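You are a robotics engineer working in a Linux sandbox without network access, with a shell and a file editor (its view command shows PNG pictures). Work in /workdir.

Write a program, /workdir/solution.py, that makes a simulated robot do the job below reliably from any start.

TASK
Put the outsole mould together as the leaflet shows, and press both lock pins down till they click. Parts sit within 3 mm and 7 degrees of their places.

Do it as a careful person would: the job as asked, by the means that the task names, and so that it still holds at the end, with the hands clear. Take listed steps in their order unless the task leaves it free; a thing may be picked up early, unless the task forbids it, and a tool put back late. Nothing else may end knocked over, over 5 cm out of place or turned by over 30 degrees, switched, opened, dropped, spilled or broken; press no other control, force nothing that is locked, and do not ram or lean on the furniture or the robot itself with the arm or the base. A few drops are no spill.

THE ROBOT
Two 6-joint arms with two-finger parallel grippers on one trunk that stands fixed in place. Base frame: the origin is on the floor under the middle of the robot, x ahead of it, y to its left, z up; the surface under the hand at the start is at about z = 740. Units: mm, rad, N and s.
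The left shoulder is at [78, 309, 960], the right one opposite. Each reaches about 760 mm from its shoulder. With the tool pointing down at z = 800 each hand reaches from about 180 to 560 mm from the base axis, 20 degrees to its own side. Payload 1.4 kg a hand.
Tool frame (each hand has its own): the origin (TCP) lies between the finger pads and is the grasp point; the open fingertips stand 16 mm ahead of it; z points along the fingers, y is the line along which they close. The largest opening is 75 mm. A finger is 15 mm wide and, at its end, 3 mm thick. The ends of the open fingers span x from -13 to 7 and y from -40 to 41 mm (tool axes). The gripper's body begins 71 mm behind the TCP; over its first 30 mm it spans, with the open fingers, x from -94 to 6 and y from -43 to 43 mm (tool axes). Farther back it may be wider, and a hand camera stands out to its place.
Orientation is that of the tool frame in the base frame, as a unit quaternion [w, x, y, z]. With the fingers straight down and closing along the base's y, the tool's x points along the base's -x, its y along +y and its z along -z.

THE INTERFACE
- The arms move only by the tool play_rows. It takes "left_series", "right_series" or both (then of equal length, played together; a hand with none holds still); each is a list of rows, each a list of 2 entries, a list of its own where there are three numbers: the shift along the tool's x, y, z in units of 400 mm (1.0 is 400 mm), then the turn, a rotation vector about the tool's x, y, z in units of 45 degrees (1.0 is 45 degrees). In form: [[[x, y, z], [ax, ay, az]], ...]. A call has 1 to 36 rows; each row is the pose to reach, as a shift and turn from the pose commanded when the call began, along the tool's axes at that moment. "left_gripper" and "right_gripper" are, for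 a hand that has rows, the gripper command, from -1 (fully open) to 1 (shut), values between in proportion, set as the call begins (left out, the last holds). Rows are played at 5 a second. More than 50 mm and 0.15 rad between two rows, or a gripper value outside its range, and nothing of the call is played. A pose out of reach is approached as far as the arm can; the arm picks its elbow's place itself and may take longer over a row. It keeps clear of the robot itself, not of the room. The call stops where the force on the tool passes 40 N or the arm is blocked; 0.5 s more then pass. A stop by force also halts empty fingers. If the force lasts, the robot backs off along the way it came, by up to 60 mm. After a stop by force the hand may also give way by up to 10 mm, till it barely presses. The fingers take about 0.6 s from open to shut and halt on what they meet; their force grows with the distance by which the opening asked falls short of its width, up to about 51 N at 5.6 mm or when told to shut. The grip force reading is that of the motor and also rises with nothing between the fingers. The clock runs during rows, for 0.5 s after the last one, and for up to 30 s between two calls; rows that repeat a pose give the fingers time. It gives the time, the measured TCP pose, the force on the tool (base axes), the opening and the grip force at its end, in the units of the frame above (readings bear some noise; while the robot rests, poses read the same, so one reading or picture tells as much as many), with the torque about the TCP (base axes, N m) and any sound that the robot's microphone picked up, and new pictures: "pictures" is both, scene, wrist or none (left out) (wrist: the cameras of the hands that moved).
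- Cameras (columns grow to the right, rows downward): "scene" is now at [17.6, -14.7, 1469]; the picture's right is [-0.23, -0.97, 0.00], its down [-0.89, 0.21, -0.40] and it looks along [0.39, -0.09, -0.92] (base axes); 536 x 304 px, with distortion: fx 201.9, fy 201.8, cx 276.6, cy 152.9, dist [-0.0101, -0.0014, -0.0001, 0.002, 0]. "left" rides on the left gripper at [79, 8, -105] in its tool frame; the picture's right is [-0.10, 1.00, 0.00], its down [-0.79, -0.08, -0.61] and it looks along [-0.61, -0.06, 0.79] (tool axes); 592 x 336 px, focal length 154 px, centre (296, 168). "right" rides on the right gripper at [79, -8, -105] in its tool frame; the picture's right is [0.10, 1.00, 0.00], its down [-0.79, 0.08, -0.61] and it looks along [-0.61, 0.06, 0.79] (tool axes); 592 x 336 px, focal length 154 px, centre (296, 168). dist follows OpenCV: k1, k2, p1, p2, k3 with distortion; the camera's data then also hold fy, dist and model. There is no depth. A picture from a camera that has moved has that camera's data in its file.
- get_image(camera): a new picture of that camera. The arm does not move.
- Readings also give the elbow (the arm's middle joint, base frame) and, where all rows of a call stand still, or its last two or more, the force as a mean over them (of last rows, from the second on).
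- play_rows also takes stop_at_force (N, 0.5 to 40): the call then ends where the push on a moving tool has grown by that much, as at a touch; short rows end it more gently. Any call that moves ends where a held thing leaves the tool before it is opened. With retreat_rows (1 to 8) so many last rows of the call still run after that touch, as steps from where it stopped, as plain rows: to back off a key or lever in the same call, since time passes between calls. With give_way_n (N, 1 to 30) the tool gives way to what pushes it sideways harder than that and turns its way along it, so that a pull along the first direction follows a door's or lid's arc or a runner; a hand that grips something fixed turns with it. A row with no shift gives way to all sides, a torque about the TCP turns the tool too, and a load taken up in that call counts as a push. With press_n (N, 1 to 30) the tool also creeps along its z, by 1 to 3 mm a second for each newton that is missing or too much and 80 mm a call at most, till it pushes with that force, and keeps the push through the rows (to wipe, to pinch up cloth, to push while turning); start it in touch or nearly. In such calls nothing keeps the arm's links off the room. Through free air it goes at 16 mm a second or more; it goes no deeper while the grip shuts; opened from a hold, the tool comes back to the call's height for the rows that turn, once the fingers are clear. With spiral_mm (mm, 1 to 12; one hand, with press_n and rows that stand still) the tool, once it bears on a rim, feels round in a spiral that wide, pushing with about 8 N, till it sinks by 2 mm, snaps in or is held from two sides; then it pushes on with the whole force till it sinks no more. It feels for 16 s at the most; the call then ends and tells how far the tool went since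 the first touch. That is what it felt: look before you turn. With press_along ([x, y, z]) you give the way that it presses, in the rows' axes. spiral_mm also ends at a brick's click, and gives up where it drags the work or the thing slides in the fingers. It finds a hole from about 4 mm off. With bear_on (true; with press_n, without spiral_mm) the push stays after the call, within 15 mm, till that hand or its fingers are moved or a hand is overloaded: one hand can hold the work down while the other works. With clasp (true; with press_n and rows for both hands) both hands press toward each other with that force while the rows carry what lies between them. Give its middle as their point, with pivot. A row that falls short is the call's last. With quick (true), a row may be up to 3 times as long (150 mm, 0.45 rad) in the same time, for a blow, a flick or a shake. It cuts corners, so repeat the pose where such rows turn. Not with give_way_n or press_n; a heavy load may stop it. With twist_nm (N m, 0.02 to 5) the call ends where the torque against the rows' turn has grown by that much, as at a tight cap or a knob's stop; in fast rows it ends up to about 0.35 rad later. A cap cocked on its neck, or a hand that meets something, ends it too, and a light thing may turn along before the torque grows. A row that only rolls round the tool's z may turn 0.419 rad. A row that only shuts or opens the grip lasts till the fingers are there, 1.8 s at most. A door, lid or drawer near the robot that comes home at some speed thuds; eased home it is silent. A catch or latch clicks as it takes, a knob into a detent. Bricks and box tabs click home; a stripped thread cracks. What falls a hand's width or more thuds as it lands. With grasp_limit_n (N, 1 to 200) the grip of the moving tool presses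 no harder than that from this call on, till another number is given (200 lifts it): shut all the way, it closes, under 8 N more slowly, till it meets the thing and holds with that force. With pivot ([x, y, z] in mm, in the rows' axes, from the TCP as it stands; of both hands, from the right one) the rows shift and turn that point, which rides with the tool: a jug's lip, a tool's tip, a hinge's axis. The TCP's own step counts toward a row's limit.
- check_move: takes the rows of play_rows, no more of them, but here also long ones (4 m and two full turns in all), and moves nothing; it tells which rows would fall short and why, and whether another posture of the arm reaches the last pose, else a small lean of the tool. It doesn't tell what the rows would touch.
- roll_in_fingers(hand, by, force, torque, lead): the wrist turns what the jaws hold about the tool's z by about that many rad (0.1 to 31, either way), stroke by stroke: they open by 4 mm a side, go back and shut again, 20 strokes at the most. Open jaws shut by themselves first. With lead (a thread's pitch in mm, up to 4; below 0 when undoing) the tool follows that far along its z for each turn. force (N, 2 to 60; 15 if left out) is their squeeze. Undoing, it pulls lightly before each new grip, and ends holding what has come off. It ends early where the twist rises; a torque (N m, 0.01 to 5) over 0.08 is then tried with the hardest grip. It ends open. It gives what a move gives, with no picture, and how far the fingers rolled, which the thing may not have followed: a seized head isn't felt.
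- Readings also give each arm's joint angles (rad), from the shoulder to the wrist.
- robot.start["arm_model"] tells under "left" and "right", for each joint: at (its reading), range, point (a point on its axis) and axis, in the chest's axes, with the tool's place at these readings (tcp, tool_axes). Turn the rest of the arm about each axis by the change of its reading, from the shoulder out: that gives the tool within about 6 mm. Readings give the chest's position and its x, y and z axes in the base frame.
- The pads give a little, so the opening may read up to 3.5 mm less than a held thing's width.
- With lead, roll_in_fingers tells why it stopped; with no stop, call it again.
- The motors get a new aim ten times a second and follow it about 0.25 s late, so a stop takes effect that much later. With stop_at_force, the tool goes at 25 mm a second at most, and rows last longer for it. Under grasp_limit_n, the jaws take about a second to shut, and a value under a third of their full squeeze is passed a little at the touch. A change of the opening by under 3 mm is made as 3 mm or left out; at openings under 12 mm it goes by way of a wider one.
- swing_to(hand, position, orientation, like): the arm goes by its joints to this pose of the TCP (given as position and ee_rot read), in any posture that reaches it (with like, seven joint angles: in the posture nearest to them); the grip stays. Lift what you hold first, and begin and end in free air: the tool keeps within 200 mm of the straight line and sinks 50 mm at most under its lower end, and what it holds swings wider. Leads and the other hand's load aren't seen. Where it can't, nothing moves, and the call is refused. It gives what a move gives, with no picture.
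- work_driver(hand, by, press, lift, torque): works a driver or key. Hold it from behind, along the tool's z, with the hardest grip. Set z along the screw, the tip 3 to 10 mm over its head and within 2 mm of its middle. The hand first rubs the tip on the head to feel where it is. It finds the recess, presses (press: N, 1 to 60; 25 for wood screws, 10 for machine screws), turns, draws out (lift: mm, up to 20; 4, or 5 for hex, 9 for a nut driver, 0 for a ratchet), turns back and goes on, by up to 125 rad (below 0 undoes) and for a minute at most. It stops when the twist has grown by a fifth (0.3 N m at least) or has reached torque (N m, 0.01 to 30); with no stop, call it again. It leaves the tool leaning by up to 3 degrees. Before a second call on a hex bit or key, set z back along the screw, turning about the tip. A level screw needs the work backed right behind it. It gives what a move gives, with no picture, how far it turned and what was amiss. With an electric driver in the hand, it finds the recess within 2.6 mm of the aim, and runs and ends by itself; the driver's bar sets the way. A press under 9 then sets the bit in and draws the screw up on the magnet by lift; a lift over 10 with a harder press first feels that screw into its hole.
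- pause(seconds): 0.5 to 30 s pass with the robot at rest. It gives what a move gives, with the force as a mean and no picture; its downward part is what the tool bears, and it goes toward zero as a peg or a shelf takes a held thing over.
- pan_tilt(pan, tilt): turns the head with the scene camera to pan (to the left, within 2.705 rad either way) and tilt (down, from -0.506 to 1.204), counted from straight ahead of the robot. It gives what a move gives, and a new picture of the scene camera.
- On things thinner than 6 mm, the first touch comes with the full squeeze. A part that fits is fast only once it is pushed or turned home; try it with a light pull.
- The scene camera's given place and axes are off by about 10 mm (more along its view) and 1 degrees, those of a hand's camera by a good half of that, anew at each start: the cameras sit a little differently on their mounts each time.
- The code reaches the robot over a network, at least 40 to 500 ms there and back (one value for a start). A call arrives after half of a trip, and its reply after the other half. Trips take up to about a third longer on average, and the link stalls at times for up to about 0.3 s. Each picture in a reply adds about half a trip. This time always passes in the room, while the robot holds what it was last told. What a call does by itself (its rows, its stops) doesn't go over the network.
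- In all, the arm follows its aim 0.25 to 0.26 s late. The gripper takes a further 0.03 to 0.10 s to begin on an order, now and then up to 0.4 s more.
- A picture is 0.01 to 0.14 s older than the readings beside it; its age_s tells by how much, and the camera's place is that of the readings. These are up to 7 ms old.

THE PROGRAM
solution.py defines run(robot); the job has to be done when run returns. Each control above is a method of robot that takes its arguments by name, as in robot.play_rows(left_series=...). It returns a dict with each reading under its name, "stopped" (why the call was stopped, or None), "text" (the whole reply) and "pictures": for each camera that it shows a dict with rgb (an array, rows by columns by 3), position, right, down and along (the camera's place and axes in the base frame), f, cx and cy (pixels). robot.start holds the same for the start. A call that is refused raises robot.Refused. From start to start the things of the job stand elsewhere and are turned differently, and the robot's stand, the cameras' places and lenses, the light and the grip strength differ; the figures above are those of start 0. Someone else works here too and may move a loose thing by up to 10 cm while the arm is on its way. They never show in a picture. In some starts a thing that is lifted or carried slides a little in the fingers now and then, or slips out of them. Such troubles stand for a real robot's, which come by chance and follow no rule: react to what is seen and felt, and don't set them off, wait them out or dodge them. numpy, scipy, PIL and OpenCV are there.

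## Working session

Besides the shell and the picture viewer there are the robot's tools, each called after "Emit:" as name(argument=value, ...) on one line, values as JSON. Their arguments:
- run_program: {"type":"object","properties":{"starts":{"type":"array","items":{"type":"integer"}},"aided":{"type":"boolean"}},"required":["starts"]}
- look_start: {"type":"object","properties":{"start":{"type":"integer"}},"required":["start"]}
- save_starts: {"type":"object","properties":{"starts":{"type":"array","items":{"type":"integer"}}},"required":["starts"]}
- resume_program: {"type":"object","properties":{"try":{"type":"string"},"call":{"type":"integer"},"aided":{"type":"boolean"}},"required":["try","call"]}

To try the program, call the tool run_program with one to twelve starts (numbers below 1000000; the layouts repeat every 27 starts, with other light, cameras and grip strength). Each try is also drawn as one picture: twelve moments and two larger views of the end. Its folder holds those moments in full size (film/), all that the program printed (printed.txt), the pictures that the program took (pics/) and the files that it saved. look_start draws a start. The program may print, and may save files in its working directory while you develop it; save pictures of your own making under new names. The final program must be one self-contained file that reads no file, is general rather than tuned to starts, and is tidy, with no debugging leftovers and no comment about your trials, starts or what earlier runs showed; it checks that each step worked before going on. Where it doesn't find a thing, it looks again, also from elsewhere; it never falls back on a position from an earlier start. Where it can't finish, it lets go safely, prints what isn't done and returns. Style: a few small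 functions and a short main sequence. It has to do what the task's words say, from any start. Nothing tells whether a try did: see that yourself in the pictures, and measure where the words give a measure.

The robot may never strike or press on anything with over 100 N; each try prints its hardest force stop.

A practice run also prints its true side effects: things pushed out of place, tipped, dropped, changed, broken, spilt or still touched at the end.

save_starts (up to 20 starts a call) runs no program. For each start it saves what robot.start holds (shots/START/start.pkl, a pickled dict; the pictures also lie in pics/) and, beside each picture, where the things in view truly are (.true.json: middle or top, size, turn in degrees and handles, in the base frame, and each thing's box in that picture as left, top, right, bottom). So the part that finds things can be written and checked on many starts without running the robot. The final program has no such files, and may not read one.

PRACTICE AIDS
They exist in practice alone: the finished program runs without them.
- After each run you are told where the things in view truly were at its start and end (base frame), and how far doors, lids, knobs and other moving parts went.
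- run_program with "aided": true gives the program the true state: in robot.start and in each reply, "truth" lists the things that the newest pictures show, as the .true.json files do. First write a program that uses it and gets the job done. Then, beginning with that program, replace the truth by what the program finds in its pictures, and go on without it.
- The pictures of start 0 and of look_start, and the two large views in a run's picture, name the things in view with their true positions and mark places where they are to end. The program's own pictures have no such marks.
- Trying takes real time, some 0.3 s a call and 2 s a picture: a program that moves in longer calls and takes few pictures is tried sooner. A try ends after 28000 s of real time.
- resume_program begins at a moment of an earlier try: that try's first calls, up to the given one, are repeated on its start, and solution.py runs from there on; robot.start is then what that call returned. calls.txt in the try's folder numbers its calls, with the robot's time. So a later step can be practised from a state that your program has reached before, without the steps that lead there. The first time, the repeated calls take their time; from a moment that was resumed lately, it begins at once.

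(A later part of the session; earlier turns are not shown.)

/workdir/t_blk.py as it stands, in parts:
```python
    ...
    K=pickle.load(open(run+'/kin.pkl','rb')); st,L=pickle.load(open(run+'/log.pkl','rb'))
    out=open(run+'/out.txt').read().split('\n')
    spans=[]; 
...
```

Emit:
run_program(starts=[47,48,50,52,53,27,35,37,42,45], aided=false)

```text
start 47: the program ran to its end; ended at 1784 s after 867 calls; force stops 0; side effects: none; picture: runs/092_start47/film.png
truly, at the start (base frame, mm): heel tread plate middle [503.0, -189.0, 752.0], turned 115.0 degrees; arch tread plate middle [618.0, -243.0, 747.0], turned -23.0 degrees; ball tread plate middle [420.0, -211.0, 747.0], turned -179.0 degrees; toe tread plate middle [519.0, -347.0, 747.0], turned 43.0 degrees; size stamp middle [504.0, -126.0, 750.0], turned 18.0 degrees; mould frame middle [335.0, 38.0, 751.0], turned -101.0 degrees; mould lid middle [474.0, 275.0, 755.0], turned 13.0 degrees; guide pin middle [567.0, 385.0, 782.0], turned -90.0 degrees; air vent middle [353.0, 385.0, 776.0], turned -90.0 degrees; guide pin middle [527.0, 385.0, 782.0], turned -90.0 degrees; air vent middle [319.0, 385.0, 776.0], turned -90.0 degrees; pouring bush middle [393.0, 385.0, 779.0], turned -90.0 degrees; lock pin middle [379.0, 480.0, 750.0], turned 59.0 degrees; lock pin middle [274.0, 376.0, 750.0], turned 154.0 degrees
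truly, at the end (base frame, mm): mould frame middle [496.0, 60.0, 779.0], turned -90.0 degrees; mould lid middle [496.0, 60.0, 805.0], turned -90.0 degrees; guide pin middle [497.0, 154.0, 780.0], turned -124.0 degrees; air vent middle [496.0, 2.0, 800.0], turned -135.0 degrees; guide pin middle [497.0, -34.0, 780.0], turned -124.0 degrees; air vent middle [497.0, 126.0, 800.0], turned 150.0 degrees; pouring bush middle [497.0, 96.0, 803.0], turned -165.0 degrees; lock pin middle [497.0, 179.0, 786.0], turned -132.0 degrees; lock pin middle [497.0, -59.0, 786.0], turned -149.0 degrees; yellow sandal middle [377.0, 645.0, 760.0], turned -5.0 degrees; buckle pack middle [527.0, 645.0, 751.0], turned -82.0 degrees; shoe box lid flap middle [452.0, 730.0, 741.0], turned to 0.0 degrees (shut 90.0, open 0.0); shoe box right lid wing middle [331.0, 823.0, 741.0], turned to 0.0 degrees (shut 90.0, open 0.0)
truly, parts that move: shoe box lid flap turns from 90 (shut) to 0 (open) degrees: 0 at the start, 0 to 0 on the way, 0 at the end; shoe box left lid wing turns from 90 (shut) to 0 (open) degrees: 0 at the start, 0 to 0 on the way, 0 at the end; shoe box right lid wing turns from 90 (shut) to 0 (open) degrees: 0 at the start, 0 to 0 on the way, 0 at the end; shoe box lid turns from 90 (shut) to 0 (open) degrees: 0 at the start, 0 to 0 on the way, 0 at the end

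start 48: the program ran to its end; ended at 1321 s after 411 calls; force stops 0; side effects: none; picture: runs/092_start48/film.png
truly, at the start (base frame, mm): heel tread plate middle [400.0, -276.0, 752.0], turned 25.0 degrees; arch tread plate middle [494.0, -369.0, 747.0], turned -168.0 degrees; ball tread plate middle [565.0, -222.0, 747.0], turned 100.0 degrees; toe tread plate middle [645.0, 7.0, 747.0], turned 0.0 degrees; size stamp middle [495.0, -290.0, 750.0], turned 50.0 degrees; heel filler middle [658.0, -119.0, 745.0], turned -139.0 degrees; mould frame middle [447.0, 14.0, 751.0], turned 92.0 degrees; mould lid middle [502.0, 212.0, 755.0], turned 0.0 degrees; guide pin middle [617.0, 335.0, 782.0], turned -90.0 degrees; air vent middle [403.0, 335.0, 776.0], turned -90.0 degrees; guide pin middle [577.0, 335.0, 782.0], turned -90.0 degrees; air vent middle [369.0, 335.0, 776.0], turned -90.0 degrees; pouring bush middle [443.0, 335.0, 779.0], turned -90.0 degrees; lock pin middle [596.0, 364.0, 750.0], turned 89.0 degrees; lock pin middle [322.0, 422.0, 750.0], turned 151.0 degrees; yellow sandal middle [427.0, 595.0, 760.0], turned -5.0 degrees
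truly, at the end (base frame, mm): heel tread plate middle [547.0, 62.0, 775.0], turned -90.0 degrees; arch tread plate middle [549.0, 19.0, 770.0], turned -90.0 degrees; ball tread plate middle [565.0, -222.0, 747.0], turned 100.0 degrees; toe tread plate middle [671.0, 49.0, 747.0], turned 21.0 degrees; size stamp middle [548.0, 19.0, 766.0], turned 79.0 degrees; heel filler middle [658.0, -119.0, 745.0], turned -139.0 degrees; mould frame middle [447.0, 14.0, 751.0], turned 92.0 degrees; mould lid middle [502.0, 212.0, 755.0], turned 0.0 degrees; guide pin middle [617.0, 335.0, 782.0], turned -90.0 degrees; air vent middle [403.0, 335.0, 776.0], turned -90.0 degrees; guide pin middle [577.0, 335.0, 782.0], turned -90.0 degrees; air vent middle [369.0, 335.0, 776.0], turned -90.0 degrees; pouring bush middle [443.0, 335.0, 779.0], turned -90.0 degrees; lock pin middle [596.0, 364.0, 750.0], turned 89.0 degrees; lock pin middle [322.0, 422.0, 750.0], turned 151.0 degrees; yellow sandal middle [427.0, 595.0, 760.0], turned -5.0 degrees
truly, parts that move: shoe box lid flap turns from 90 (shut) to 0 (open) degrees: 0 at the start, 0 to 0 on the way, 0 at the end
Not finished, as the toe is not in its place. Not in place: toe, ball, filler, guide pin, guide pin, frame, lid, bush, vent, vent, lock pin, lock pin. Lock pins not pressed home: 2.

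start 50: the program ran to its end; ended at 1779 s after 858 calls; force stops 0; side effects: none; picture: runs/092_start50/film.png
truly, at the start (base frame, mm): heel tread plate middle [463.0, -412.0, 752.0], turned -137.0 degrees; arch tread plate middle [348.0, -183.0, 747.0], turned -93.0 degrees; ball tread plate middle [498.0, -286.0, 747.0], turned 31.0 degrees; toe tread plate middle [268.0, -452.0, 747.0], turned -14.0 degrees; size stamp middle [391.0, -262.0, 750.0], turned 15.0 degrees; mould frame middle [291.0, -3.0, 751.0], turned -122.0 degrees; mould lid middle [423.0, 190.0, 755.0], turned 2.0 degrees; guide pin middle [517.0, 285.0, 782.0], turned -90.0 degrees; air vent middle [303.0, 285.0, 776.0], turned -90.0 degrees; guide pin middle [477.0, 285.0, 782.0], turned -90.0 degrees; air vent middle [269.0, 285.0, 776.0], turned -90.0 degrees; pouring bush middle [343.0, 285.0, 779.0], turned -90.0 degrees; lock pin middle [399.0, 319.0, 750.0], turned -76.0 degrees; lock pin middle [285.0, 339.0, 750.0], turned -86.0 degrees; mould leaflet middle [715.0, -136.0, 873.0], turned -98.0 degrees
truly, at the end (base frame, mm): mould frame middle [446.0, -40.0, 779.0], turned -90.0 degrees; mould lid middle [446.0, -40.0, 805.0], turned -90.0 degrees; guide pin middle [447.0, 54.0, 780.0], turned -124.0 degrees; air vent middle [448.0, -98.0, 800.0], turned -59.0 degrees; guide pin middle [447.0, -134.0, 780.0], turned -146.0 degrees; air vent middle [447.0, 26.0, 800.0], turned -30.0 degrees; pouring bush middle [447.0, -4.0, 803.0], turned -118.0 degrees; lock pin middle [447.0, -159.0, 786.0], turned -160.0 degrees; lock pin middle [447.0, 79.0, 787.0], turned 164.0 degrees; yellow sandal middle [327.0, 545.0, 760.0], turned -5.0 degrees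; buckle pack middle [477.0, 545.0, 751.0], turned -82.0 degrees; shoe box lid flap middle [402.0, 630.0, 741.0], turned to 0.0 degrees (shut 90.0, open 0.0); shoe box right lid wing middle [281.0, 723.0, 741.0], turned to 0.0 degrees (shut 90.0, open 0.0); shoe box lid middle [402.0, 726.0, 741.0], turned to 0.0 degrees (shut 90.0, open 0.0); shoe box left lid wing middle [523.0, 723.0, 741.0], turned to 0.0 degrees (shut 90.0, open 0.0); shoe box right back ear middle [271.0, 828.0, 741.0], turned to 0.0 degrees (shut 90.0, open 0.0)
truly, parts that move: shoe box right lid wing turns from 90 (shut) to 0 (open) degrees: 0 at the start, 0 to 0 on the way, 0 at the end; shoe box lid flap turns from 90 (shut) to 0 (open) degrees: 0 at the start, 0 to 0 on the way, 0 at the end; shoe box lid turns from 90 (shut) to 0 (open) degrees: 0 at the start, 0 to 0 on the way, 0 at the end; shoe box left lid wing turns from 90 (shut) to 0 (open) degrees: 0 at the start, 0 to 0 on the way, 0 at the end; shoe box right back ear turns from 90 (shut) to 0 (open) degrees: 0 at the start, 0 to 0 on the way, 0 at the end

start 52: the program ran to its end; ended at 2212 s after 943 calls; force stops 0; side effects: none; picture: runs/092_start52/film.png
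truly, at the start (base frame, mm): heel tread plate middle [507.0, -235.0, 752.0], turned 76.0 degrees; arch tread plate middle [471.0, -327.0, 747.0], turned 120.0 degrees; ball tread plate middle [698.0, -316.0, 747.0], turned -99.0 degrees; toe tread plate middle [455.0, -140.0, 747.0], turned -63.0 degrees; size stamp middle [427.0, -227.0, 750.0], turned 180.0 degrees; heel filler middle [341.0, -242.0, 745.0], turned -94.0 degrees; mould frame middle [365.0, -48.0, 751.0], turned 88.0 degrees; mould lid middle [575.0, 444.0, 755.0], turned -169.0 degrees; guide pin middle [617.0, 335.0, 782.0], turned -90.0 degrees; air vent middle [403.0, 335.0, 776.0], turned -90.0 degrees; guide pin middle [577.0, 335.0, 782.0], turned -90.0 degrees; air vent middle [369.0, 335.0, 776.0], turned -90.0 degrees; pouring bush middle [443.0, 335.0, 779.0], turned -90.0 degrees; lock pin middle [464.0, -6.0, 750.0], turned 165.0 degrees; lock pin middle [441.0, 81.0, 750.0], turned 161.0 degrees; yellow sandal middle [427.0, 595.0, 760.0], turned -5.0 degrees
truly, at the end (base frame, mm): mould frame middle [546.0, 10.0, 779.0], turned -90.0 degrees; mould lid middle [546.0, 10.0, 805.0], turned -90.0 degrees; guide pin middle [547.0, 104.0, 780.0], turned -101.0 degrees; air vent middle [546.0, -47.0, 800.0], turned -135.0 degrees; guide pin middle [547.0, -84.0, 780.0], turned -134.0 degrees; air vent middle [546.0, 77.0, 800.0], turned -165.0 degrees; pouring bush middle [546.0, 46.0, 803.0], turned -151.0 degrees; lock pin middle [547.0, 129.0, 786.0], turned -146.0 degrees; lock pin middle [547.0, -109.0, 786.0], turned 142.0 degrees; yellow sandal middle [427.0, 595.0, 760.0], turned -5.0 degrees; shoe box lid flap middle [502.0, 680.0, 741.0], turned to 0.0 degrees (shut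 90.0, open 0.0); buckle pack middle [577.0, 595.0, 751.0], turned -82.0 degrees
truly, parts that move: shoe box lid flap turns from 90 (shut) to 0 (open) degrees: 0 at the start, 0 to 0 on the way, 0 at the end

start 53: the program ran to its end; ended at 1896 s after 903 calls; force stops 0; side effects: none; picture: runs/092_start53/film.png
truly, at the start (base frame, mm): heel tread plate middle [341.0, -436.0, 752.0], turned 72.0 degrees; arch tread plate middle [465.0, -423.0, 747.0], turned -145.0 degrees; ball tread plate middle [523.0, -276.0, 747.0], turned -110.0 degrees; toe tread plate middle [409.0, -299.0, 747.0], turned -119.0 degrees; size stamp middle [600.0, -444.0, 750.0], turned -128.0 degrees; heel filler middle [284.0, -213.0, 745.0], turned -59.0 degrees; mould frame middle [387.0, -83.0, 751.0], turned -77.0 degrees; mould lid middle [443.0, 200.0, 755.0], turned 2.0 degrees; guide pin middle [567.0, 285.0, 782.0], turned -90.0 degrees; air vent middle [353.0, 285.0, 776.0], turned -90.0 degrees; guide pin middle [527.0, 285.0, 782.0], turned -90.0 degrees; air vent middle [319.0, 285.0, 776.0], turned -90.0 degrees; pouring bush middle [393.0, 285.0, 779.0], turned -90.0 degrees; lock pin middle [320.0, 354.0, 750.0], turned 159.0 degrees; lock pin middle [440.0, 386.0, 750.0], turned -37.0 degrees; mould leaflet middle [695.0, -103.0, 873.0], turned -91.0 degrees
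truly, at the end (base frame, mm): mould frame middle [497.0, -40.0, 779.0], turned -90.0 degrees; mould lid middle [497.0, -40.0, 805.0], turned -90.0 degrees; guide pin middle [497.0, 54.0, 780.0], turned -124.0 degrees; air vent middle [497.0, -98.0, 800.0], turned -135.0 degrees; guide pin middle [497.0, -134.0, 780.0], turned -147.0 degrees; air vent middle [497.0, 26.0, 800.0], turned 165.0 degrees; pouring bush middle [497.0, -3.0, 803.0], turned -150.0 degrees; lock pin middle [497.0, -159.0, 788.0], turned -151.0 degrees; lock pin middle [497.0, 79.0, 786.0], turned -149.0 degrees; yellow sandal middle [377.0, 545.0, 760.0], turned -5.0 degrees; shoe box lid flap middle [452.0, 630.0, 741.0], turned to 0.0 degrees (shut 90.0, open 0.0); buckle pack middle [527.0, 545.0, 751.0], turned -82.0 degrees; shoe box right lid wing middle [331.0, 723.0, 741.0], turned to 0.0 degrees (shut 90.0, open 0.0); shoe box lid middle [452.0, 726.0, 741.0], turned to 0.0 degrees (shut 90.0, open 0.0)
truly, parts that move: shoe box lid flap turns from 90 (shut) to 0 (open) degrees: 0 at the start, 0 to 0 on the way, 0 at the end; shoe box lid turns from 90 (shut) to 0 (open) degrees: 0 at the start, 0 to 0 on the way, 0 at the end; shoe box right lid wing turns from 90 (shut) to 0 (open) degrees: 0 at the start, 0 to 0 on the way, 0 at the end

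start 27: the program ran to its end; ended at 1926 s after 840 calls; force stops 6, the hardest at 40 N; side effects: none; picture: runs/092_start27/film.png
truly, at the start (base frame, mm): heel tread plate middle [619.0, -313.0, 752.0], turned -77.0 degrees; arch tread plate middle [495.0, -296.0, 747.0], turned 5.0 degrees; ball tread plate middle [365.0, -392.0, 747.0], turned -114.0 degrees; toe tread plate middle [539.0, -408.0, 747.0], turned -25.0 degrees; heel filler middle [350.0, -244.0, 745.0], turned -94.0 degrees; mould frame middle [404.0, -57.0, 751.0], turned -77.0 degrees; mould lid middle [491.0, 147.0, 755.0], turned 2.0 degrees; guide pin middle [617.0, 235.0, 782.0], turned -90.0 degrees; air vent middle [403.0, 235.0, 776.0], turned -90.0 degrees; guide pin middle [577.0, 235.0, 782.0], turned -90.0 degrees; air vent middle [369.0, 235.0, 776.0], turned -90.0 degrees; pouring bush middle [443.0, 235.0, 779.0], turned -90.0 degrees; lock pin middle [763.0, 113.0, 750.0], turned -56.0 degrees; lock pin middle [678.0, 110.0, 750.0], turned -117.0 degrees; yellow sandal middle [427.0, 495.0, 760.0], turned -5.0 degrees; shoe box right lid wing middle [381.0, 673.0, 741.0], turned to 0.0 degrees (shut 90.0, open 0.0)
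truly, at the end (base frame, mm): mould frame middle [546.0, -90.0, 779.0], turned -90.0 degrees; mould lid middle [546.0, -90.0, 805.0], turned -90.0 degrees; guide pin middle [547.0, 4.0, 780.0], turned -102.0 degrees; air vent middle [547.0, -148.0, 800.0], turned -134.0 degrees; guide pin middle [547.0, -184.0, 780.0], turned -101.0 degrees; air vent middle [546.0, -23.0, 800.0], turned -135.0 degrees; pouring bush middle [547.0, -54.0, 803.0], turned -119.0 degrees; lock pin middle [712.0, 142.0, 748.0], turned -45.0 degrees; lock pin middle [546.0, -209.0, 813.0], turned -124.0 degrees; buckle pack middle [577.0, 495.0, 751.0], turned -82.0 degrees; yellow sandal middle [427.0, 495.0, 760.0], turned -5.0 degrees; shoe box lid flap middle [502.0, 580.0, 741.0], turned to 0.0 degrees (shut 90.0, open 0.0); mould leaflet middle [813.0, -170.0, 873.0], turned -74.0 degrees
truly, parts that move: shoe box right lid wing turns from 90 (shut) to 0 (open) degrees: 0 at the start, 0 to 0 on the way, 0 at the end; shoe box lid flap turns from 90 (shut) to 0 (open) degrees: 0 at the start, 0 to 0 on the way, 0 at the end; shoe box lid turns from 90 (shut) to 0 (open) degrees: 0 at the start, 0 to 0 on the way, 0 at the end; shoe box left lid wing turns from 90 (shut) to 0 (open) degrees: 0 at the start, 0 to 0 on the way, 0 at the end
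Not finished, as the left arm fell short: stopped in row 5 (left hand): the force on the tool passed its limit at 40 N (the readings are from after the stop); the commanded pose is now the measured one. Not in place: lock pin. Lock pins not pressed home: 2.

start 35: the program ran to its end; ended at 1933 s after 849 calls; force stops 0; side effects: none; picture: runs/092_start35/film.png
truly, at the start (base frame, mm): heel tread plate middle [263.0, -270.0, 752.0], turned 139.0 degrees; arch tread plate middle [440.0, -178.0, 747.0], turned 11.0 degrees; ball tread plate middle [547.0, 8.0, 747.0], turned -173.0 degrees; toe tread plate middle [464.0, -324.0, 747.0], turned -40.0 degrees; size stamp middle [300.0, -184.0, 750.0], turned 56.0 degrees; heel filler middle [329.0, -231.0, 745.0], turned -121.0 degrees; mould frame middle [301.0, 21.0, 751.0], turned -108.0 degrees; mould lid middle [356.0, 265.0, 755.0], turned 2.0 degrees; guide pin middle [517.0, 335.0, 782.0], turned -90.0 degrees; air vent middle [303.0, 335.0, 776.0], turned -90.0 degrees; guide pin middle [477.0, 335.0, 782.0], turned -90.0 degrees; air vent middle [269.0, 335.0, 776.0], turned -90.0 degrees; pouring bush middle [343.0, 335.0, 779.0], turned -90.0 degrees; lock pin middle [458.0, 441.0, 750.0], turned -133.0 degrees; lock pin middle [542.0, 143.0, 750.0], turned -82.0 degrees
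truly, at the end (base frame, mm): mould frame middle [447.0, 10.0, 779.0], turned -90.0 degrees; mould lid middle [446.0, 10.0, 805.0], turned -90.0 degrees; guide pin middle [447.0, 104.0, 780.0], turned -146.0 degrees; air vent middle [447.0, -48.0, 800.0], turned -179.0 degrees; guide pin middle [447.0, -84.0, 780.0], turned -147.0 degrees; air vent middle [446.0, 76.0, 800.0], turned -45.0 degrees; pouring bush middle [447.0, 46.0, 803.0], turned -179.0 degrees; lock pin middle [447.0, 129.0, 786.0], turned 162.0 degrees; lock pin middle [447.0, -109.0, 786.0], turned 177.0 degrees; yellow sandal middle [327.0, 595.0, 760.0], turned -5.0 degrees; buckle pack middle [477.0, 595.0, 751.0], turned -82.0 degrees; shoe box lid flap middle [402.0, 680.0, 741.0], turned to 0.0 degrees (shut 90.0, open 0.0); shoe box right lid wing middle [281.0, 773.0, 741.0], turned to 0.0 degrees (shut 90.0, open 0.0); shoe box lid middle [402.0, 776.0, 741.0], turned to 0.0 degrees (shut 90.0, open 0.0)
truly, parts that move: shoe box right lid wing turns from 90 (shut) to 0 (open) degrees: 0 at the start, 0 to 0 on the way, 0 at the end; shoe box lid flap turns from 90 (shut) to 0 (open) degrees: 0 at the start, 0 to 0 on the way, 0 at the end; shoe box lid turns from 90 (shut) to 0 (open) degrees: 0 at the start, 0 to 0 on the way, 0 at the end

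start 37: the program ran to its end; ended at 3117 s after 1234 calls; force stops 1, the hardest at 40 N; side effects: none; picture: runs/092_start37/film.png
truly, at the start (base frame, mm): heel tread plate middle [353.0, -285.0, 752.0], turned 29.0 degrees; arch tread plate middle [406.0, -369.0, 747.0], turned 10.0 degrees; ball tread plate middle [480.0, -274.0, 747.0], turned -133.0 degrees; toe tread plate middle [655.0, -260.0, 747.0], turned -22.0 degrees; heel filler middle [427.0, -182.0, 745.0], turned 112.0 degrees; mould frame middle [412.0, -15.0, 751.0], turned 120.0 degrees; mould lid middle [461.0, 223.0, 755.0], turned -21.0 degrees; guide pin middle [617.0, 335.0, 782.0], turned -90.0 degrees; air vent middle [403.0, 335.0, 776.0], turned -90.0 degrees; guide pin middle [577.0, 335.0, 782.0], turned -90.0 degrees; air vent middle [369.0, 335.0, 776.0], turned -90.0 degrees; pouring bush middle [443.0, 335.0, 779.0], turned -90.0 degrees; lock pin middle [583.0, 403.0, 750.0], turned -93.0 degrees; lock pin middle [442.0, 410.0, 750.0], turned -100.0 degrees; yellow sandal middle [427.0, 595.0, 760.0], turned -5.0 degrees; shoe box lid flap middle [502.0, 680.0, 741.0], turned to 0.0 degrees (shut 90.0, open 0.0)
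truly, at the end (base frame, mm): mould frame middle [547.0, 10.0, 779.0], turned -90.0 degrees; mould lid middle [546.0, 10.0, 805.0], turned -90.0 degrees; guide pin middle [547.0, 104.0, 780.0], turned -102.0 degrees; air vent middle [546.0, -48.0, 800.0], turned -135.0 degrees; guide pin middle [547.0, -84.0, 780.0], turned -124.0 degrees; air vent middle [547.0, 75.0, 800.0], turned -149.0 degrees; pouring bush middle [547.0, 45.0, 803.0], turned -165.0 degrees; lock pin middle [547.0, -109.0, 786.0], turned -161.0 degrees; lock pin middle [547.0, 129.0, 786.0], turned -147.0 degrees; yellow sandal middle [427.0, 595.0, 760.0], turned -5.0 degrees; shoe box lid flap middle [502.0, 680.0, 741.0], turned to 0.0 degrees (shut 90.0, open 0.0); buckle pack middle [577.0, 595.0, 751.0], turned -82.0 degrees; shoe box right lid wing middle [381.0, 773.0, 741.0], turned to 0.0 degrees (shut 90.0, open 0.0)
truly, parts that move: shoe box lid flap turns from 90 (shut) to 0 (open) degrees: 0 at the start, 0 to 0 on the way, 0 at the end; shoe box right lid wing turns from 90 (shut) to 0 (open) degrees: 0 at the start, 0 to 0 on the way, 0 at the end; shoe box left lid wing turns from 90 (shut) to 0 (open) degrees: 0 at the start, 0 to 0 on the way, 0 at the end; shoe box lid turns from 90 (shut) to 0 (open) degrees: 0 at the start, 0 to 0 on the way, 0 at the end

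start 42: the program ran to its end; ended at 2478 s after 1054 calls; force stops 0; side effects: md lock0 on the floor; picture: runs/092_start42/film.png
truly, at the start (base frame, mm): heel tread plate middle [706.0, -281.0, 752.0], turned 34.0 degrees; arch tread plate middle [645.0, -56.0, 747.0], turned -45.0 degrees; ball tread plate middle [622.0, -270.0, 747.0], turned -89.0 degrees; toe tread plate middle [520.0, -233.0, 747.0], turned -44.0 degrees; size stamp middle [445.0, -219.0, 750.0], turned 175.0 degrees; heel filler middle [446.0, -136.0, 745.0], turned 139.0 degrees; mould frame middle [368.0, -118.0, 751.0], turned 91.0 degrees; mould lid middle [488.0, 141.0, 755.0], turned 22.0 degrees; guide pin middle [617.0, 285.0, 782.0], turned -90.0 degrees; air vent middle [403.0, 285.0, 776.0], turned -90.0 degrees; guide pin middle [577.0, 285.0, 782.0], turned -90.0 degrees; air vent middle [369.0, 285.0, 776.0], turned -90.0 degrees; pouring bush middle [443.0, 285.0, 779.0], turned -90.0 degrees; lock pin middle [550.0, 328.0, 750.0], turned 118.0 degrees; lock pin middle [350.0, 337.0, 750.0], turned 70.0 degrees
truly, at the end (base frame, mm): mould frame middle [546.0, -41.0, 779.0], turned -90.0 degrees; mould lid middle [546.0, -41.0, 805.0], turned -90.0 degrees; guide pin middle [547.0, 54.0, 780.0], turned -124.0 degrees; air vent middle [547.0, -99.0, 800.0], turned -134.0 degrees; guide pin middle [547.0, -134.0, 780.0], turned -101.0 degrees; air vent middle [546.0, 26.0, 800.0], turned -150.0 degrees; pouring bush middle [546.0, -5.0, 803.0], turned -134.0 degrees; lock pin middle [547.0, -162.0, 813.0], turned -177.0 degrees; yellow sandal middle [427.0, 545.0, 760.0], turned -5.0 degrees; shoe box right lid wing middle [381.0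, 723.0, 741.0], turned to 0.0 degrees (shut 90.0, open 0.0); shoe box lid flap middle [502.0, 630.0, 741.0], turned to 0.0 degrees (shut 90.0, open 0.0); buckle pack middle [577.0, 545.0, 751.0], turned -82.0 degrees; shoe box lid middle [502.0, 726.0, 741.0], turned to 0.0 degrees (shut 90.0, open 0.0)
truly, parts that move: shoe box right lid wing turns from 90 (shut) to 0 (open) degrees: 0 at the start, 0 to 0 on the way, 0 at the end; shoe box lid flap turns from 90 (shut) to 0 (open) degrees: 0 at the start, 0 to 0 on the way, 0 at the end; shoe box lid turns from 90 (shut) to 0 (open) degrees: 0 at the start, 0 to 0 on the way, 0 at the end; shoe box left lid wing turns from 90 (shut) to 0 (open) degrees: 0 at the start, 0 to 0 on the way, 0 at the end
Not finished, as the lock pin is not to be found. Not in place: lock pin. Lock pins not pressed home: 2.

start 45: the program ran to its end; ended at 2036 s after 964 calls; force stops 0; side effects: none; picture: runs/092_start45/film.png
truly, at the start (base frame, mm): heel tread plate middle [229.0, -90.0, 752.0], turned -40.0 degrees; arch tread plate middle [437.0, -317.0, 747.0], turned -52.0 degrees; ball tread plate middle [424.0, -453.0, 747.0], turned -168.0 degrees; toe tread plate middle [532.0, 61.0, 747.0], turned 109.0 degrees; heel filler middle [530.0, -234.0, 745.0], turned 114.0 degrees; mould frame middle [337.0, -143.0, 751.0], turned -83.0 degrees; mould lid middle [436.0, 165.0, 755.0], turned -5.0 degrees; guide pin middle [517.0, 285.0, 782.0], turned -90.0 degrees; air vent middle [303.0, 285.0, 776.0], turned -90.0 degrees; guide pin middle [477.0, 285.0, 782.0], turned -90.0 degrees; air vent middle [269.0, 285.0, 776.0], turned -90.0 degrees; pouring bush middle [343.0, 285.0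, 779.0], turned -90.0 degrees; lock pin middle [233.0, 127.0, 750.0], turned -119.0 degrees; lock pin middle [534.0, 375.0, 750.0], turned -108.0 degrees; mould leaflet middle [698.0, -119.0, 873.0], turned -90.0 degrees; yellow sandal middle [327.0, 545.0, 760.0], turned -5.0 degrees
truly, at the end (base frame, mm): mould frame middle [447.0, -40.0, 779.0], turned -90.0 degrees; mould lid middle [447.0, -39.0, 805.0], turned -89.0 degrees; guide pin middle [447.0, 54.0, 780.0], turned -123.0 degrees; air vent middle [448.0, -97.0, 800.0], turned -74.0 degrees; guide pin middle [448.0, -134.0, 780.0], turned -146.0 degrees; air vent middle [446.0, 27.0, 800.0], turned -94.0 degrees; pouring bush middle [447.0, -3.0, 803.0], turned -150.0 degrees; lock pin middle [555.0, -97.0, 748.0], turned 122.0 degrees; lock pin middle [446.0, 80.0, 806.0], turned 168.0 degrees; yellow sandal middle [327.0, 545.0, 760.0], turned -5.0 degrees; buckle pack middle [477.0, 545.0, 751.0], turned -82.0 degrees; shoe box lid flap middle [402.0, 630.0, 741.0], turned to 0.0 degrees (shut 90.0, open 0.0); shoe box right lid wing middle [281.0, 723.0, 741.0], turned to 0.0 degrees (shut 90.0, open 0.0); shoe box lid middle [402.0, 726.0, 741.0], turned to 0.0 degrees (shut 90.0, open 0.0); shoe box left lid wing middle [523.0, 723.0, 741.0], turned to 0.0 degrees (shut 90.0, open 0.0)
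truly, parts that move: shoe box lid flap turns from 90 (shut) to 0 (open) degrees: 0 at the start, 0 to 0 on the way, 0 at the end; shoe box lid turns from 90 (shut) to 0 (open) degrees: 0 at the start, 0 to 0 on the way, 0 at the end; shoe box left lid wing turns from 90 (shut) to 0 (open) degrees: 0 at the start, 0 to 0 on the way, 0 at the end; shoe box right lid wing turns from 90 (shut) to 0 (open) degrees: 0 at the start, 0 to 0 on the way, 0 at the end
Not finished, as a lock pin does not click. Not in place: nothing. Lock pins not pressed home: 2.
```

```bash
cd /workdir; for s in 47 48 50 52 53 27 35 37 42 45; do echo "$s $(wc -l < runs/092_start$s/calls.txt) $(cat runs/092_start$s/printed.txt | cut -c1-100) $(ls runs/092_start$s/pics | wc -l) $(stat -c %y runs/092_start$s | cut -c12-19)"; done; ls runs/092_start53; tail -60 runs/092_start53/calls.txt | cut -c1-160 | tail -8; ls runs/092_start53/pics | tail -5
```

```text
47 867  538 05:35:49
48 411 Not finished, as the toe is not in its place. Not in place: toe, ball, filler, guide pin, guide pin, 284 05:23:24
50 858  526 05:36:45
52 943  576 05:42:58
53 903  590 05:38:53
27 840 Not finished, as the left arm fell short: stopped in row 5 (left hand): the force on the tool passed 580 05:35:24
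35 849  536 05:37:27
37 1234  820 05:50:54
42 1054 Not finished, as the lock pin is not to be found. Not in place: lock pin. Lock pins not pressed home 672 05:41:22
45 964 Not finished, as a lock pin does not click. Not in place: nothing. Lock pins not pressed home: 2. 578 05:48:41
calls.txt
film
film.png
pics
printed.txt
solution.py
896 1853.5 s play_rows
897 1862.4 s play_rows
898 1869.9 s play_rows
899 1870.7 s play_rows
900 1879.3 s play_rows
901 1886.6 s play_rows
902 1887.4 s play_rows
903 1895.7 s play_rows
961_left.png
964_right.json
964_right.png
967_left.json
967_left.png
```

View /workdir/runs/092_start48/film.png

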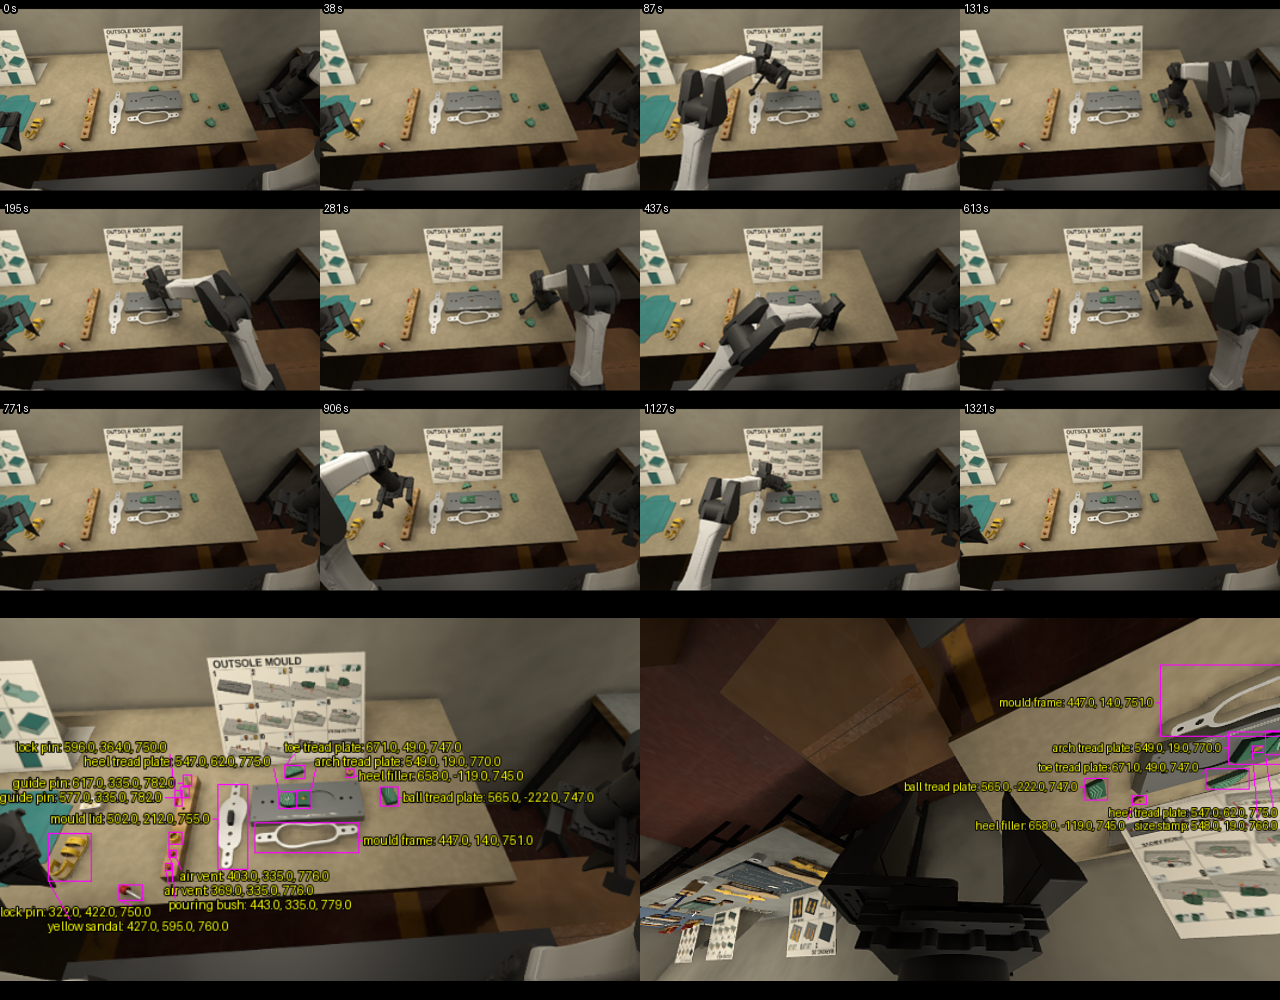

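View /workdir/runs/092_start27/film.png

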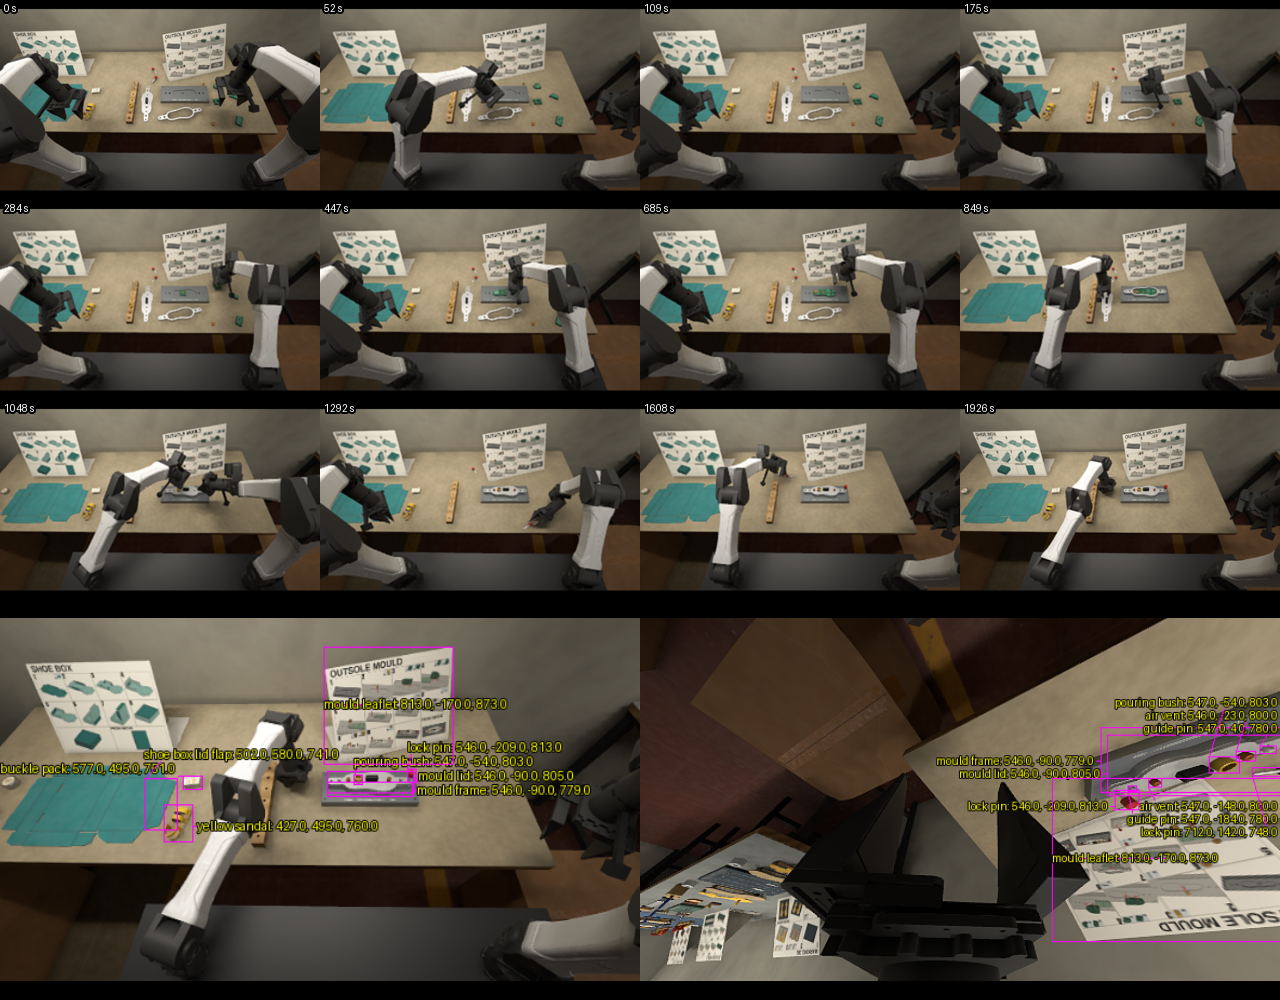

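```bash
cd /workdir; grep -H "== pressed" runs/0[7-9]*/out.txt | awk -F'true err' '{split($1,a," "); print a[1],a[4],$2}' | sed 's/runs\///; s/\/out.txt//' | cut -c1-90 | awk '{print}' | tail -70; cat runs/092_start53/pics/964_right.json | cut -c1-600; grep -v "play_rows$" runs/092_start27/calls.txt | tail -12; cat mont.py
```

```text
083_start28:[827] True  [0.5 -1.3 0.5] yaw -57 tilt 1 V(58,-0,60)t0y-133 G(94,-0,40)t0 L(1
083_start28:[848] False  [-1.9 -2.2 2.6] yaw 251 tilt 2 G(-94,0,40)t1 V(-66,1,60)t0y-135 L
083_start28:[867] False  [-0. -1.6 2.2] yaw 251 tilt 2 G(-94,0,40)t1 V(-66,1,60)t0y-135 L(
083_start28:[884] True  [-0.6 -1.3 0.6] yaw 251 tilt 1 G(-94,0,40)t0 V(-66,0,60)t0y-135 L(
083_start30:[962] True  [0.2 -3.2 1.2] yaw -80 tilt 1 V(59,-0,60)t0y-135 G(94,-0,40)t0 L(1
083_start30:[978] False  [-0.1 1.3 1.5] yaw -79 tilt 1 G(-94,0,40)t0 V(-66,1,60)t0y-150 L(
083_start30:[994] False  [0. -1.9 1.7] yaw -78 tilt 1 G(-94,0,40)t0 V(-66,1,60)t0y-150 L(-
083_start30:[1008] False  [0.7 0.2 1.2] yaw -78 tilt 0 G(-94,0,40)t0 V(-66,1,60)t0y-150 L(
083_start32:[846] True  [0.5 -0.9 0.5] yaw -50 tilt 1 V(58,-1,60)t0y-150 G(94,-0,40)t0 L(1
083_start32:[865] True  [-0.3 -0.8 0.3] yaw -34 tilt 0 G(-94,0,40)t0 V(-66,0,60)t0y151 L(-
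083_start34:[1114] True  [0.1 -2.1 0.8] yaw 240 tilt 1 G(94,-0,40)t0 V(58,-0,60)t0y3 L(119
083_start34:[1143] True  [-0.9 -1.3 0.8] yaw 176 tilt 0 G(-94,0,40)t0 V(-66,1,60)t0y78 L(-
083_start36:[799] True  [0.3 -1.4 0.5] yaw 39 tilt 1 V(58,-0,60)t0y-120 G(94,-0,40)t0 L(11
083_start36:[826] True  [-0.7 -1.8 0.8] yaw -36 tilt 0 G(-94,0,40)t0 V(-65,0,60)t0y-150 L(
083_start39:[1209] False  [-3.8 3.4 -0.7] yaw 260 tilt 2 G(94,-0,40)t2 V(57,1,60)t0y161 L(
083_start39:[1234] True  [-3.9 5. -1.9] yaw 259 tilt 1 G(94,-0,40)t0 V(59,-0,60)t0y161 L(1
083_start39:[1256] True  [-0.7 -2.6 1.2] yaw 258 tilt 2 G(-94,0,40)t0 V(-66,0,60)t0y-127 L
083_start40:[861] True  [0. -0.9 0.7] yaw 236 tilt 0 V(58,-0,60)t0y179 G(94,-0,40)t0 L(119
083_start40:[879] True  [-0.3 -1.6 0.7] yaw 242 tilt 1 G(-94,0,40)t0 V(-66,-1,60)t0y-45 L(
083_start41:[927] False  [0.2 -2.1 1.8] yaw -76 tilt 2 V(58,1,60)t0y-135 G(94,-0,40)t1 L(1
083_start41:[946] True  [0.4 -1.7 0.5] yaw -76 tilt 0 V(58,-0,60)t0y-135 G(94,-0,40)t0 L(1
083_start41:[965] True  [-0.5 -1.3 0.6] yaw 244 tilt 1 G(-94,0,40)t0 V(-67,-1,60)t0y-163 L
084_start30:[1018] True  [-0.3 0. 1. ] yaw -86 tilt 0 V(59,-0,60)t0y-135 G(94,-0,40)t0 L(1
084_start30:[1036] False  [-1.3 -1. 2. ] yaw -53 tilt 2 G(-94,0,40)t1 V(-65,1,60)t0y-149 L
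084_start30:[1051] False  [-0.3 -0. 2. ] yaw -52 tilt 1 G(-94,0,40)t1 V(-65,1,60)t0y-149 L
084_start30:[1067] False  [-0.3 -0. 2. ] yaw -52 tilt 1 G(-94,0,40)t1 V(-65,1,60)t0y-149 L
084_start30:[1081] False  [-0.3 -0. 2. ] yaw -52 tilt 1 G(-94,0,40)t1 V(-65,1,60)t0y-149 L
084_start39:[784] True  [-0.3 0. 1. ] yaw 254 tilt 0 V(59,1,60)t0y-149 G(94,-0,40)t0 L(119
084_start39:[805] True  [-0.3 -0. 1. ] yaw 256 tilt 0 G(-94,0,40)t0 V(-66,-1,60)t0y180 L(-
084_start56:[1277] True  [-0.3 0. 1. ] yaw 98 tilt 1 G(94,-0,40)t0 V(58,-0,60)t0y139 L(119
084_start56:[1295] True  [-0.3 -0. 1. ] yaw 242 tilt 1 G(-94,0,40)t0 V(-66,0,60)t0y118 L(-
084_start58:[826] True  [-0.3 0. 1. ] yaw -17 tilt 0 V(58,-0,60)t0y-135 G(94,-0,40)t0 L(11
084_start58:[846] False  [-0.3 -0. 3. ] yaw -81 tilt 1 G(-94,1,40)t1 V(-66,0,60)t0y-136 L(
084_start58:[866] True  [-0.3 -0. 1. ] yaw -80 tilt 0 G(-94,0,40)t0 V(-66,0,60)t0y-135 L(-
084_start60:[824] True  [-0.3 0. 1. ] yaw 202 tilt 0 V(58,-0,60)t0y-135 G(94,-0,40)t0 L(11
084_start60:[843] True  [-0.3 -0. 1. ] yaw 252 tilt 1 G(-94,0,40)t0 V(-66,0,60)t0y-151 L(-
084_start62:[810] True  [-0.3 0. 1. ] yaw 189 tilt 0 V(58,-0,60)t0y172 G(94,-0,40)t0 L(119
084_start62:[827] True  [-0.3 -0. 1. ] yaw -79 tilt 0 G(-94,0,40)t0 V(-66,0,60)t0y135 L(-1
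084_start65:[922] True  [-0.3 0. 1. ] yaw 268 tilt 1 V(58,-0,60)t0y-134 G(94,-0,40)t0 L(11
084_start65:[942] True  [-0.3 -0. 1. ] yaw 258 tilt 0 G(-94,0,40)t1 V(-65,0,60)t0y-104 L(-
084_start69:[1067] True  [-0.3 0. 1. ] yaw -56 tilt 0 V(58,-1,60)t0y-135 G(94,-0,40)t0 L(1
084_start69:[1088] True  [-0.3 -0. 1. ] yaw -68 tilt 0 G(-94,0,40)t0 V(-67,0,60)t0y-150 L(
085_start30:[17] False  [-0.3 -1. 4. ] yaw -52 tilt 1 G(-94,0,40)t0 V(-65,1,60)t0y-149 L(-
085_start30:[36] False  [-0.3 1. 7. ] yaw -52 tilt 2 G(-94,0,40)t1 L(-119,-1,29)t2 
085_start30:[56] False  [-0.3 -1. 8. ] yaw -53 tilt 2 G(-94,0,40)t0 L(-119,1,28)t2 
085_start30:[74] True  [-0.3 -0. 0. ] yaw -53 tilt 1 G(-94,0,40)t0 L(-119,0,17)t1 
086_start30:[17] True  [-0.3 -0. 1. ] yaw -52 tilt 1 G(-94,0,40)t0 V(-66,0,60)t0y-149 L(-1
086_start30:[32] False  [-0.3 -0. 20. ] yaw -52 tilt 0 G(-94,0,40)t0 V(-66,0,60)t0y-149 L(
086_start30:[59] False  [-0.3 -0. 20. ] yaw -52 tilt 0 G(-94,0,40)t0 V(-66,0,60)t0y-149 L(
086_start30:[79] False  [-0.3 -0. 20. ] yaw -53 tilt 0 G(-94,0,40)t0 V(-66,0,60)t0y-149 L(
087_start30:[16] False  [-1.3 -1. 3. ] yaw -52 tilt 2 G(-94,0,40)t1 V(-65,1,60)t0y-149 L(-
087_start30:[32] False  [-1.3 -1. 3. ] yaw -51 tilt 2 G(-94,0,40)t1 V(-65,1,60)t0y-149 L(-
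087_start30:[51] True  [-0.3 -0. 1. ] yaw -51 tilt 0 G(-94,0,40)t0 V(-65,0,60)t0y-149 L(-1
087_start30:[65] False  [-0.3 -0. 20. ] yaw -51 tilt 1 G(-94,0,40)t0 V(-65,0,60)t0y-149 L(
088_start30:[18] True  [-0.3 -0. 1. ] yaw -52 tilt 1 G(-94,0,40)t0 V(-66,0,60)t0y-149 L(-1
089_start30:[20] True  [-0.3 -0. 1. ] yaw -52 tilt 0 G(-94,0,40)t0 V(-66,0,60)t0y-149 L(-1
090_start22:[823] True 
090_start22:[840] True 
090_start23:[763] True 
090_start23:[778] True 
090_start24:[933] True 
090_start24:[961] False 
090_start24:[978] True 
090_start33:[925] True 
090_start33:[944] True 
090_start57:[1171] True 
090_start57:[1188] True 
091_start31:[433] False  [285.7 110. -4. ] yaw -81 tilt 11 
091_start31:[457] True  [289.7 105. 0. ] yaw -80 tilt 2 
091_start31:[476] True  [51.7 105. 0. ] yaw -79 tilt 1 
{"position": [486.4, -193.4, 900.0], "right": [-0.995, 0.0909, -0.0401], "down": [-0.0034, 0.373, 0.9278], "along": [0.0994, 0.9234, -0.3708], "f": 153.8, "cx": 296.0, "cy": 168.0, "age_s": 0.117}
824 1905.6 s swing_to
826 1908.2 s swing_to
827 1909.8 s pause
828 1910.7 s swing_to
830 1913.6 s swing_to
831 1915.2 s pause
832 1916.0 s swing_to
834 1918.5 s swing_to
835 1920.1 s pause
836 1920.9 s swing_to
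838 1923.7 s swing_to
840 1926.0 s swing_to
import sys, cv2, numpy as np
def mont(files, out, cols=2, scale=1.0, crop=None, label=True):
    ims=[]
    for f in files:
        im=cv2.imread(f) if isinstance(f,str) else f
        if crop: im=im[crop[1]:crop[3],crop[0]:crop[2]]
        im=cv2.resize(im,None,fx=scale,fy=scale,interpolation=cv2.INTER_CUBIC)
        if label and isinstance(f,str): cv2.putText(im,f[-34:],(3,12),0,0.45,(0,255,255),1)
        ims.append(im)
    h=max(i.shape[0] for i in ims); w=max(i.shape[1] for i in ims)
    rows=(len(ims)+cols-1)//cols
    M=np.zeros((rows*h,cols*w,3),np.uint8)
    for k,i in enumerate(ims):
        M[k//cols*h:k//cols*h+i.shape[0],k%cols*w:k%cols*w+i.shape[1]]=i
    cv2.imwrite(out,M)
if __name__=='__main__':
    out=sys.argv[1]; cols=int(sys.argv[2]); scale=float(sys.argv[3]); a=sys.argv[4:]
    crop=None
    if ',' in a[0]: crop=[int(x) for x in a[0].split(',')]; a=a[1:]
    mont(a,out,cols,scale,crop)
```

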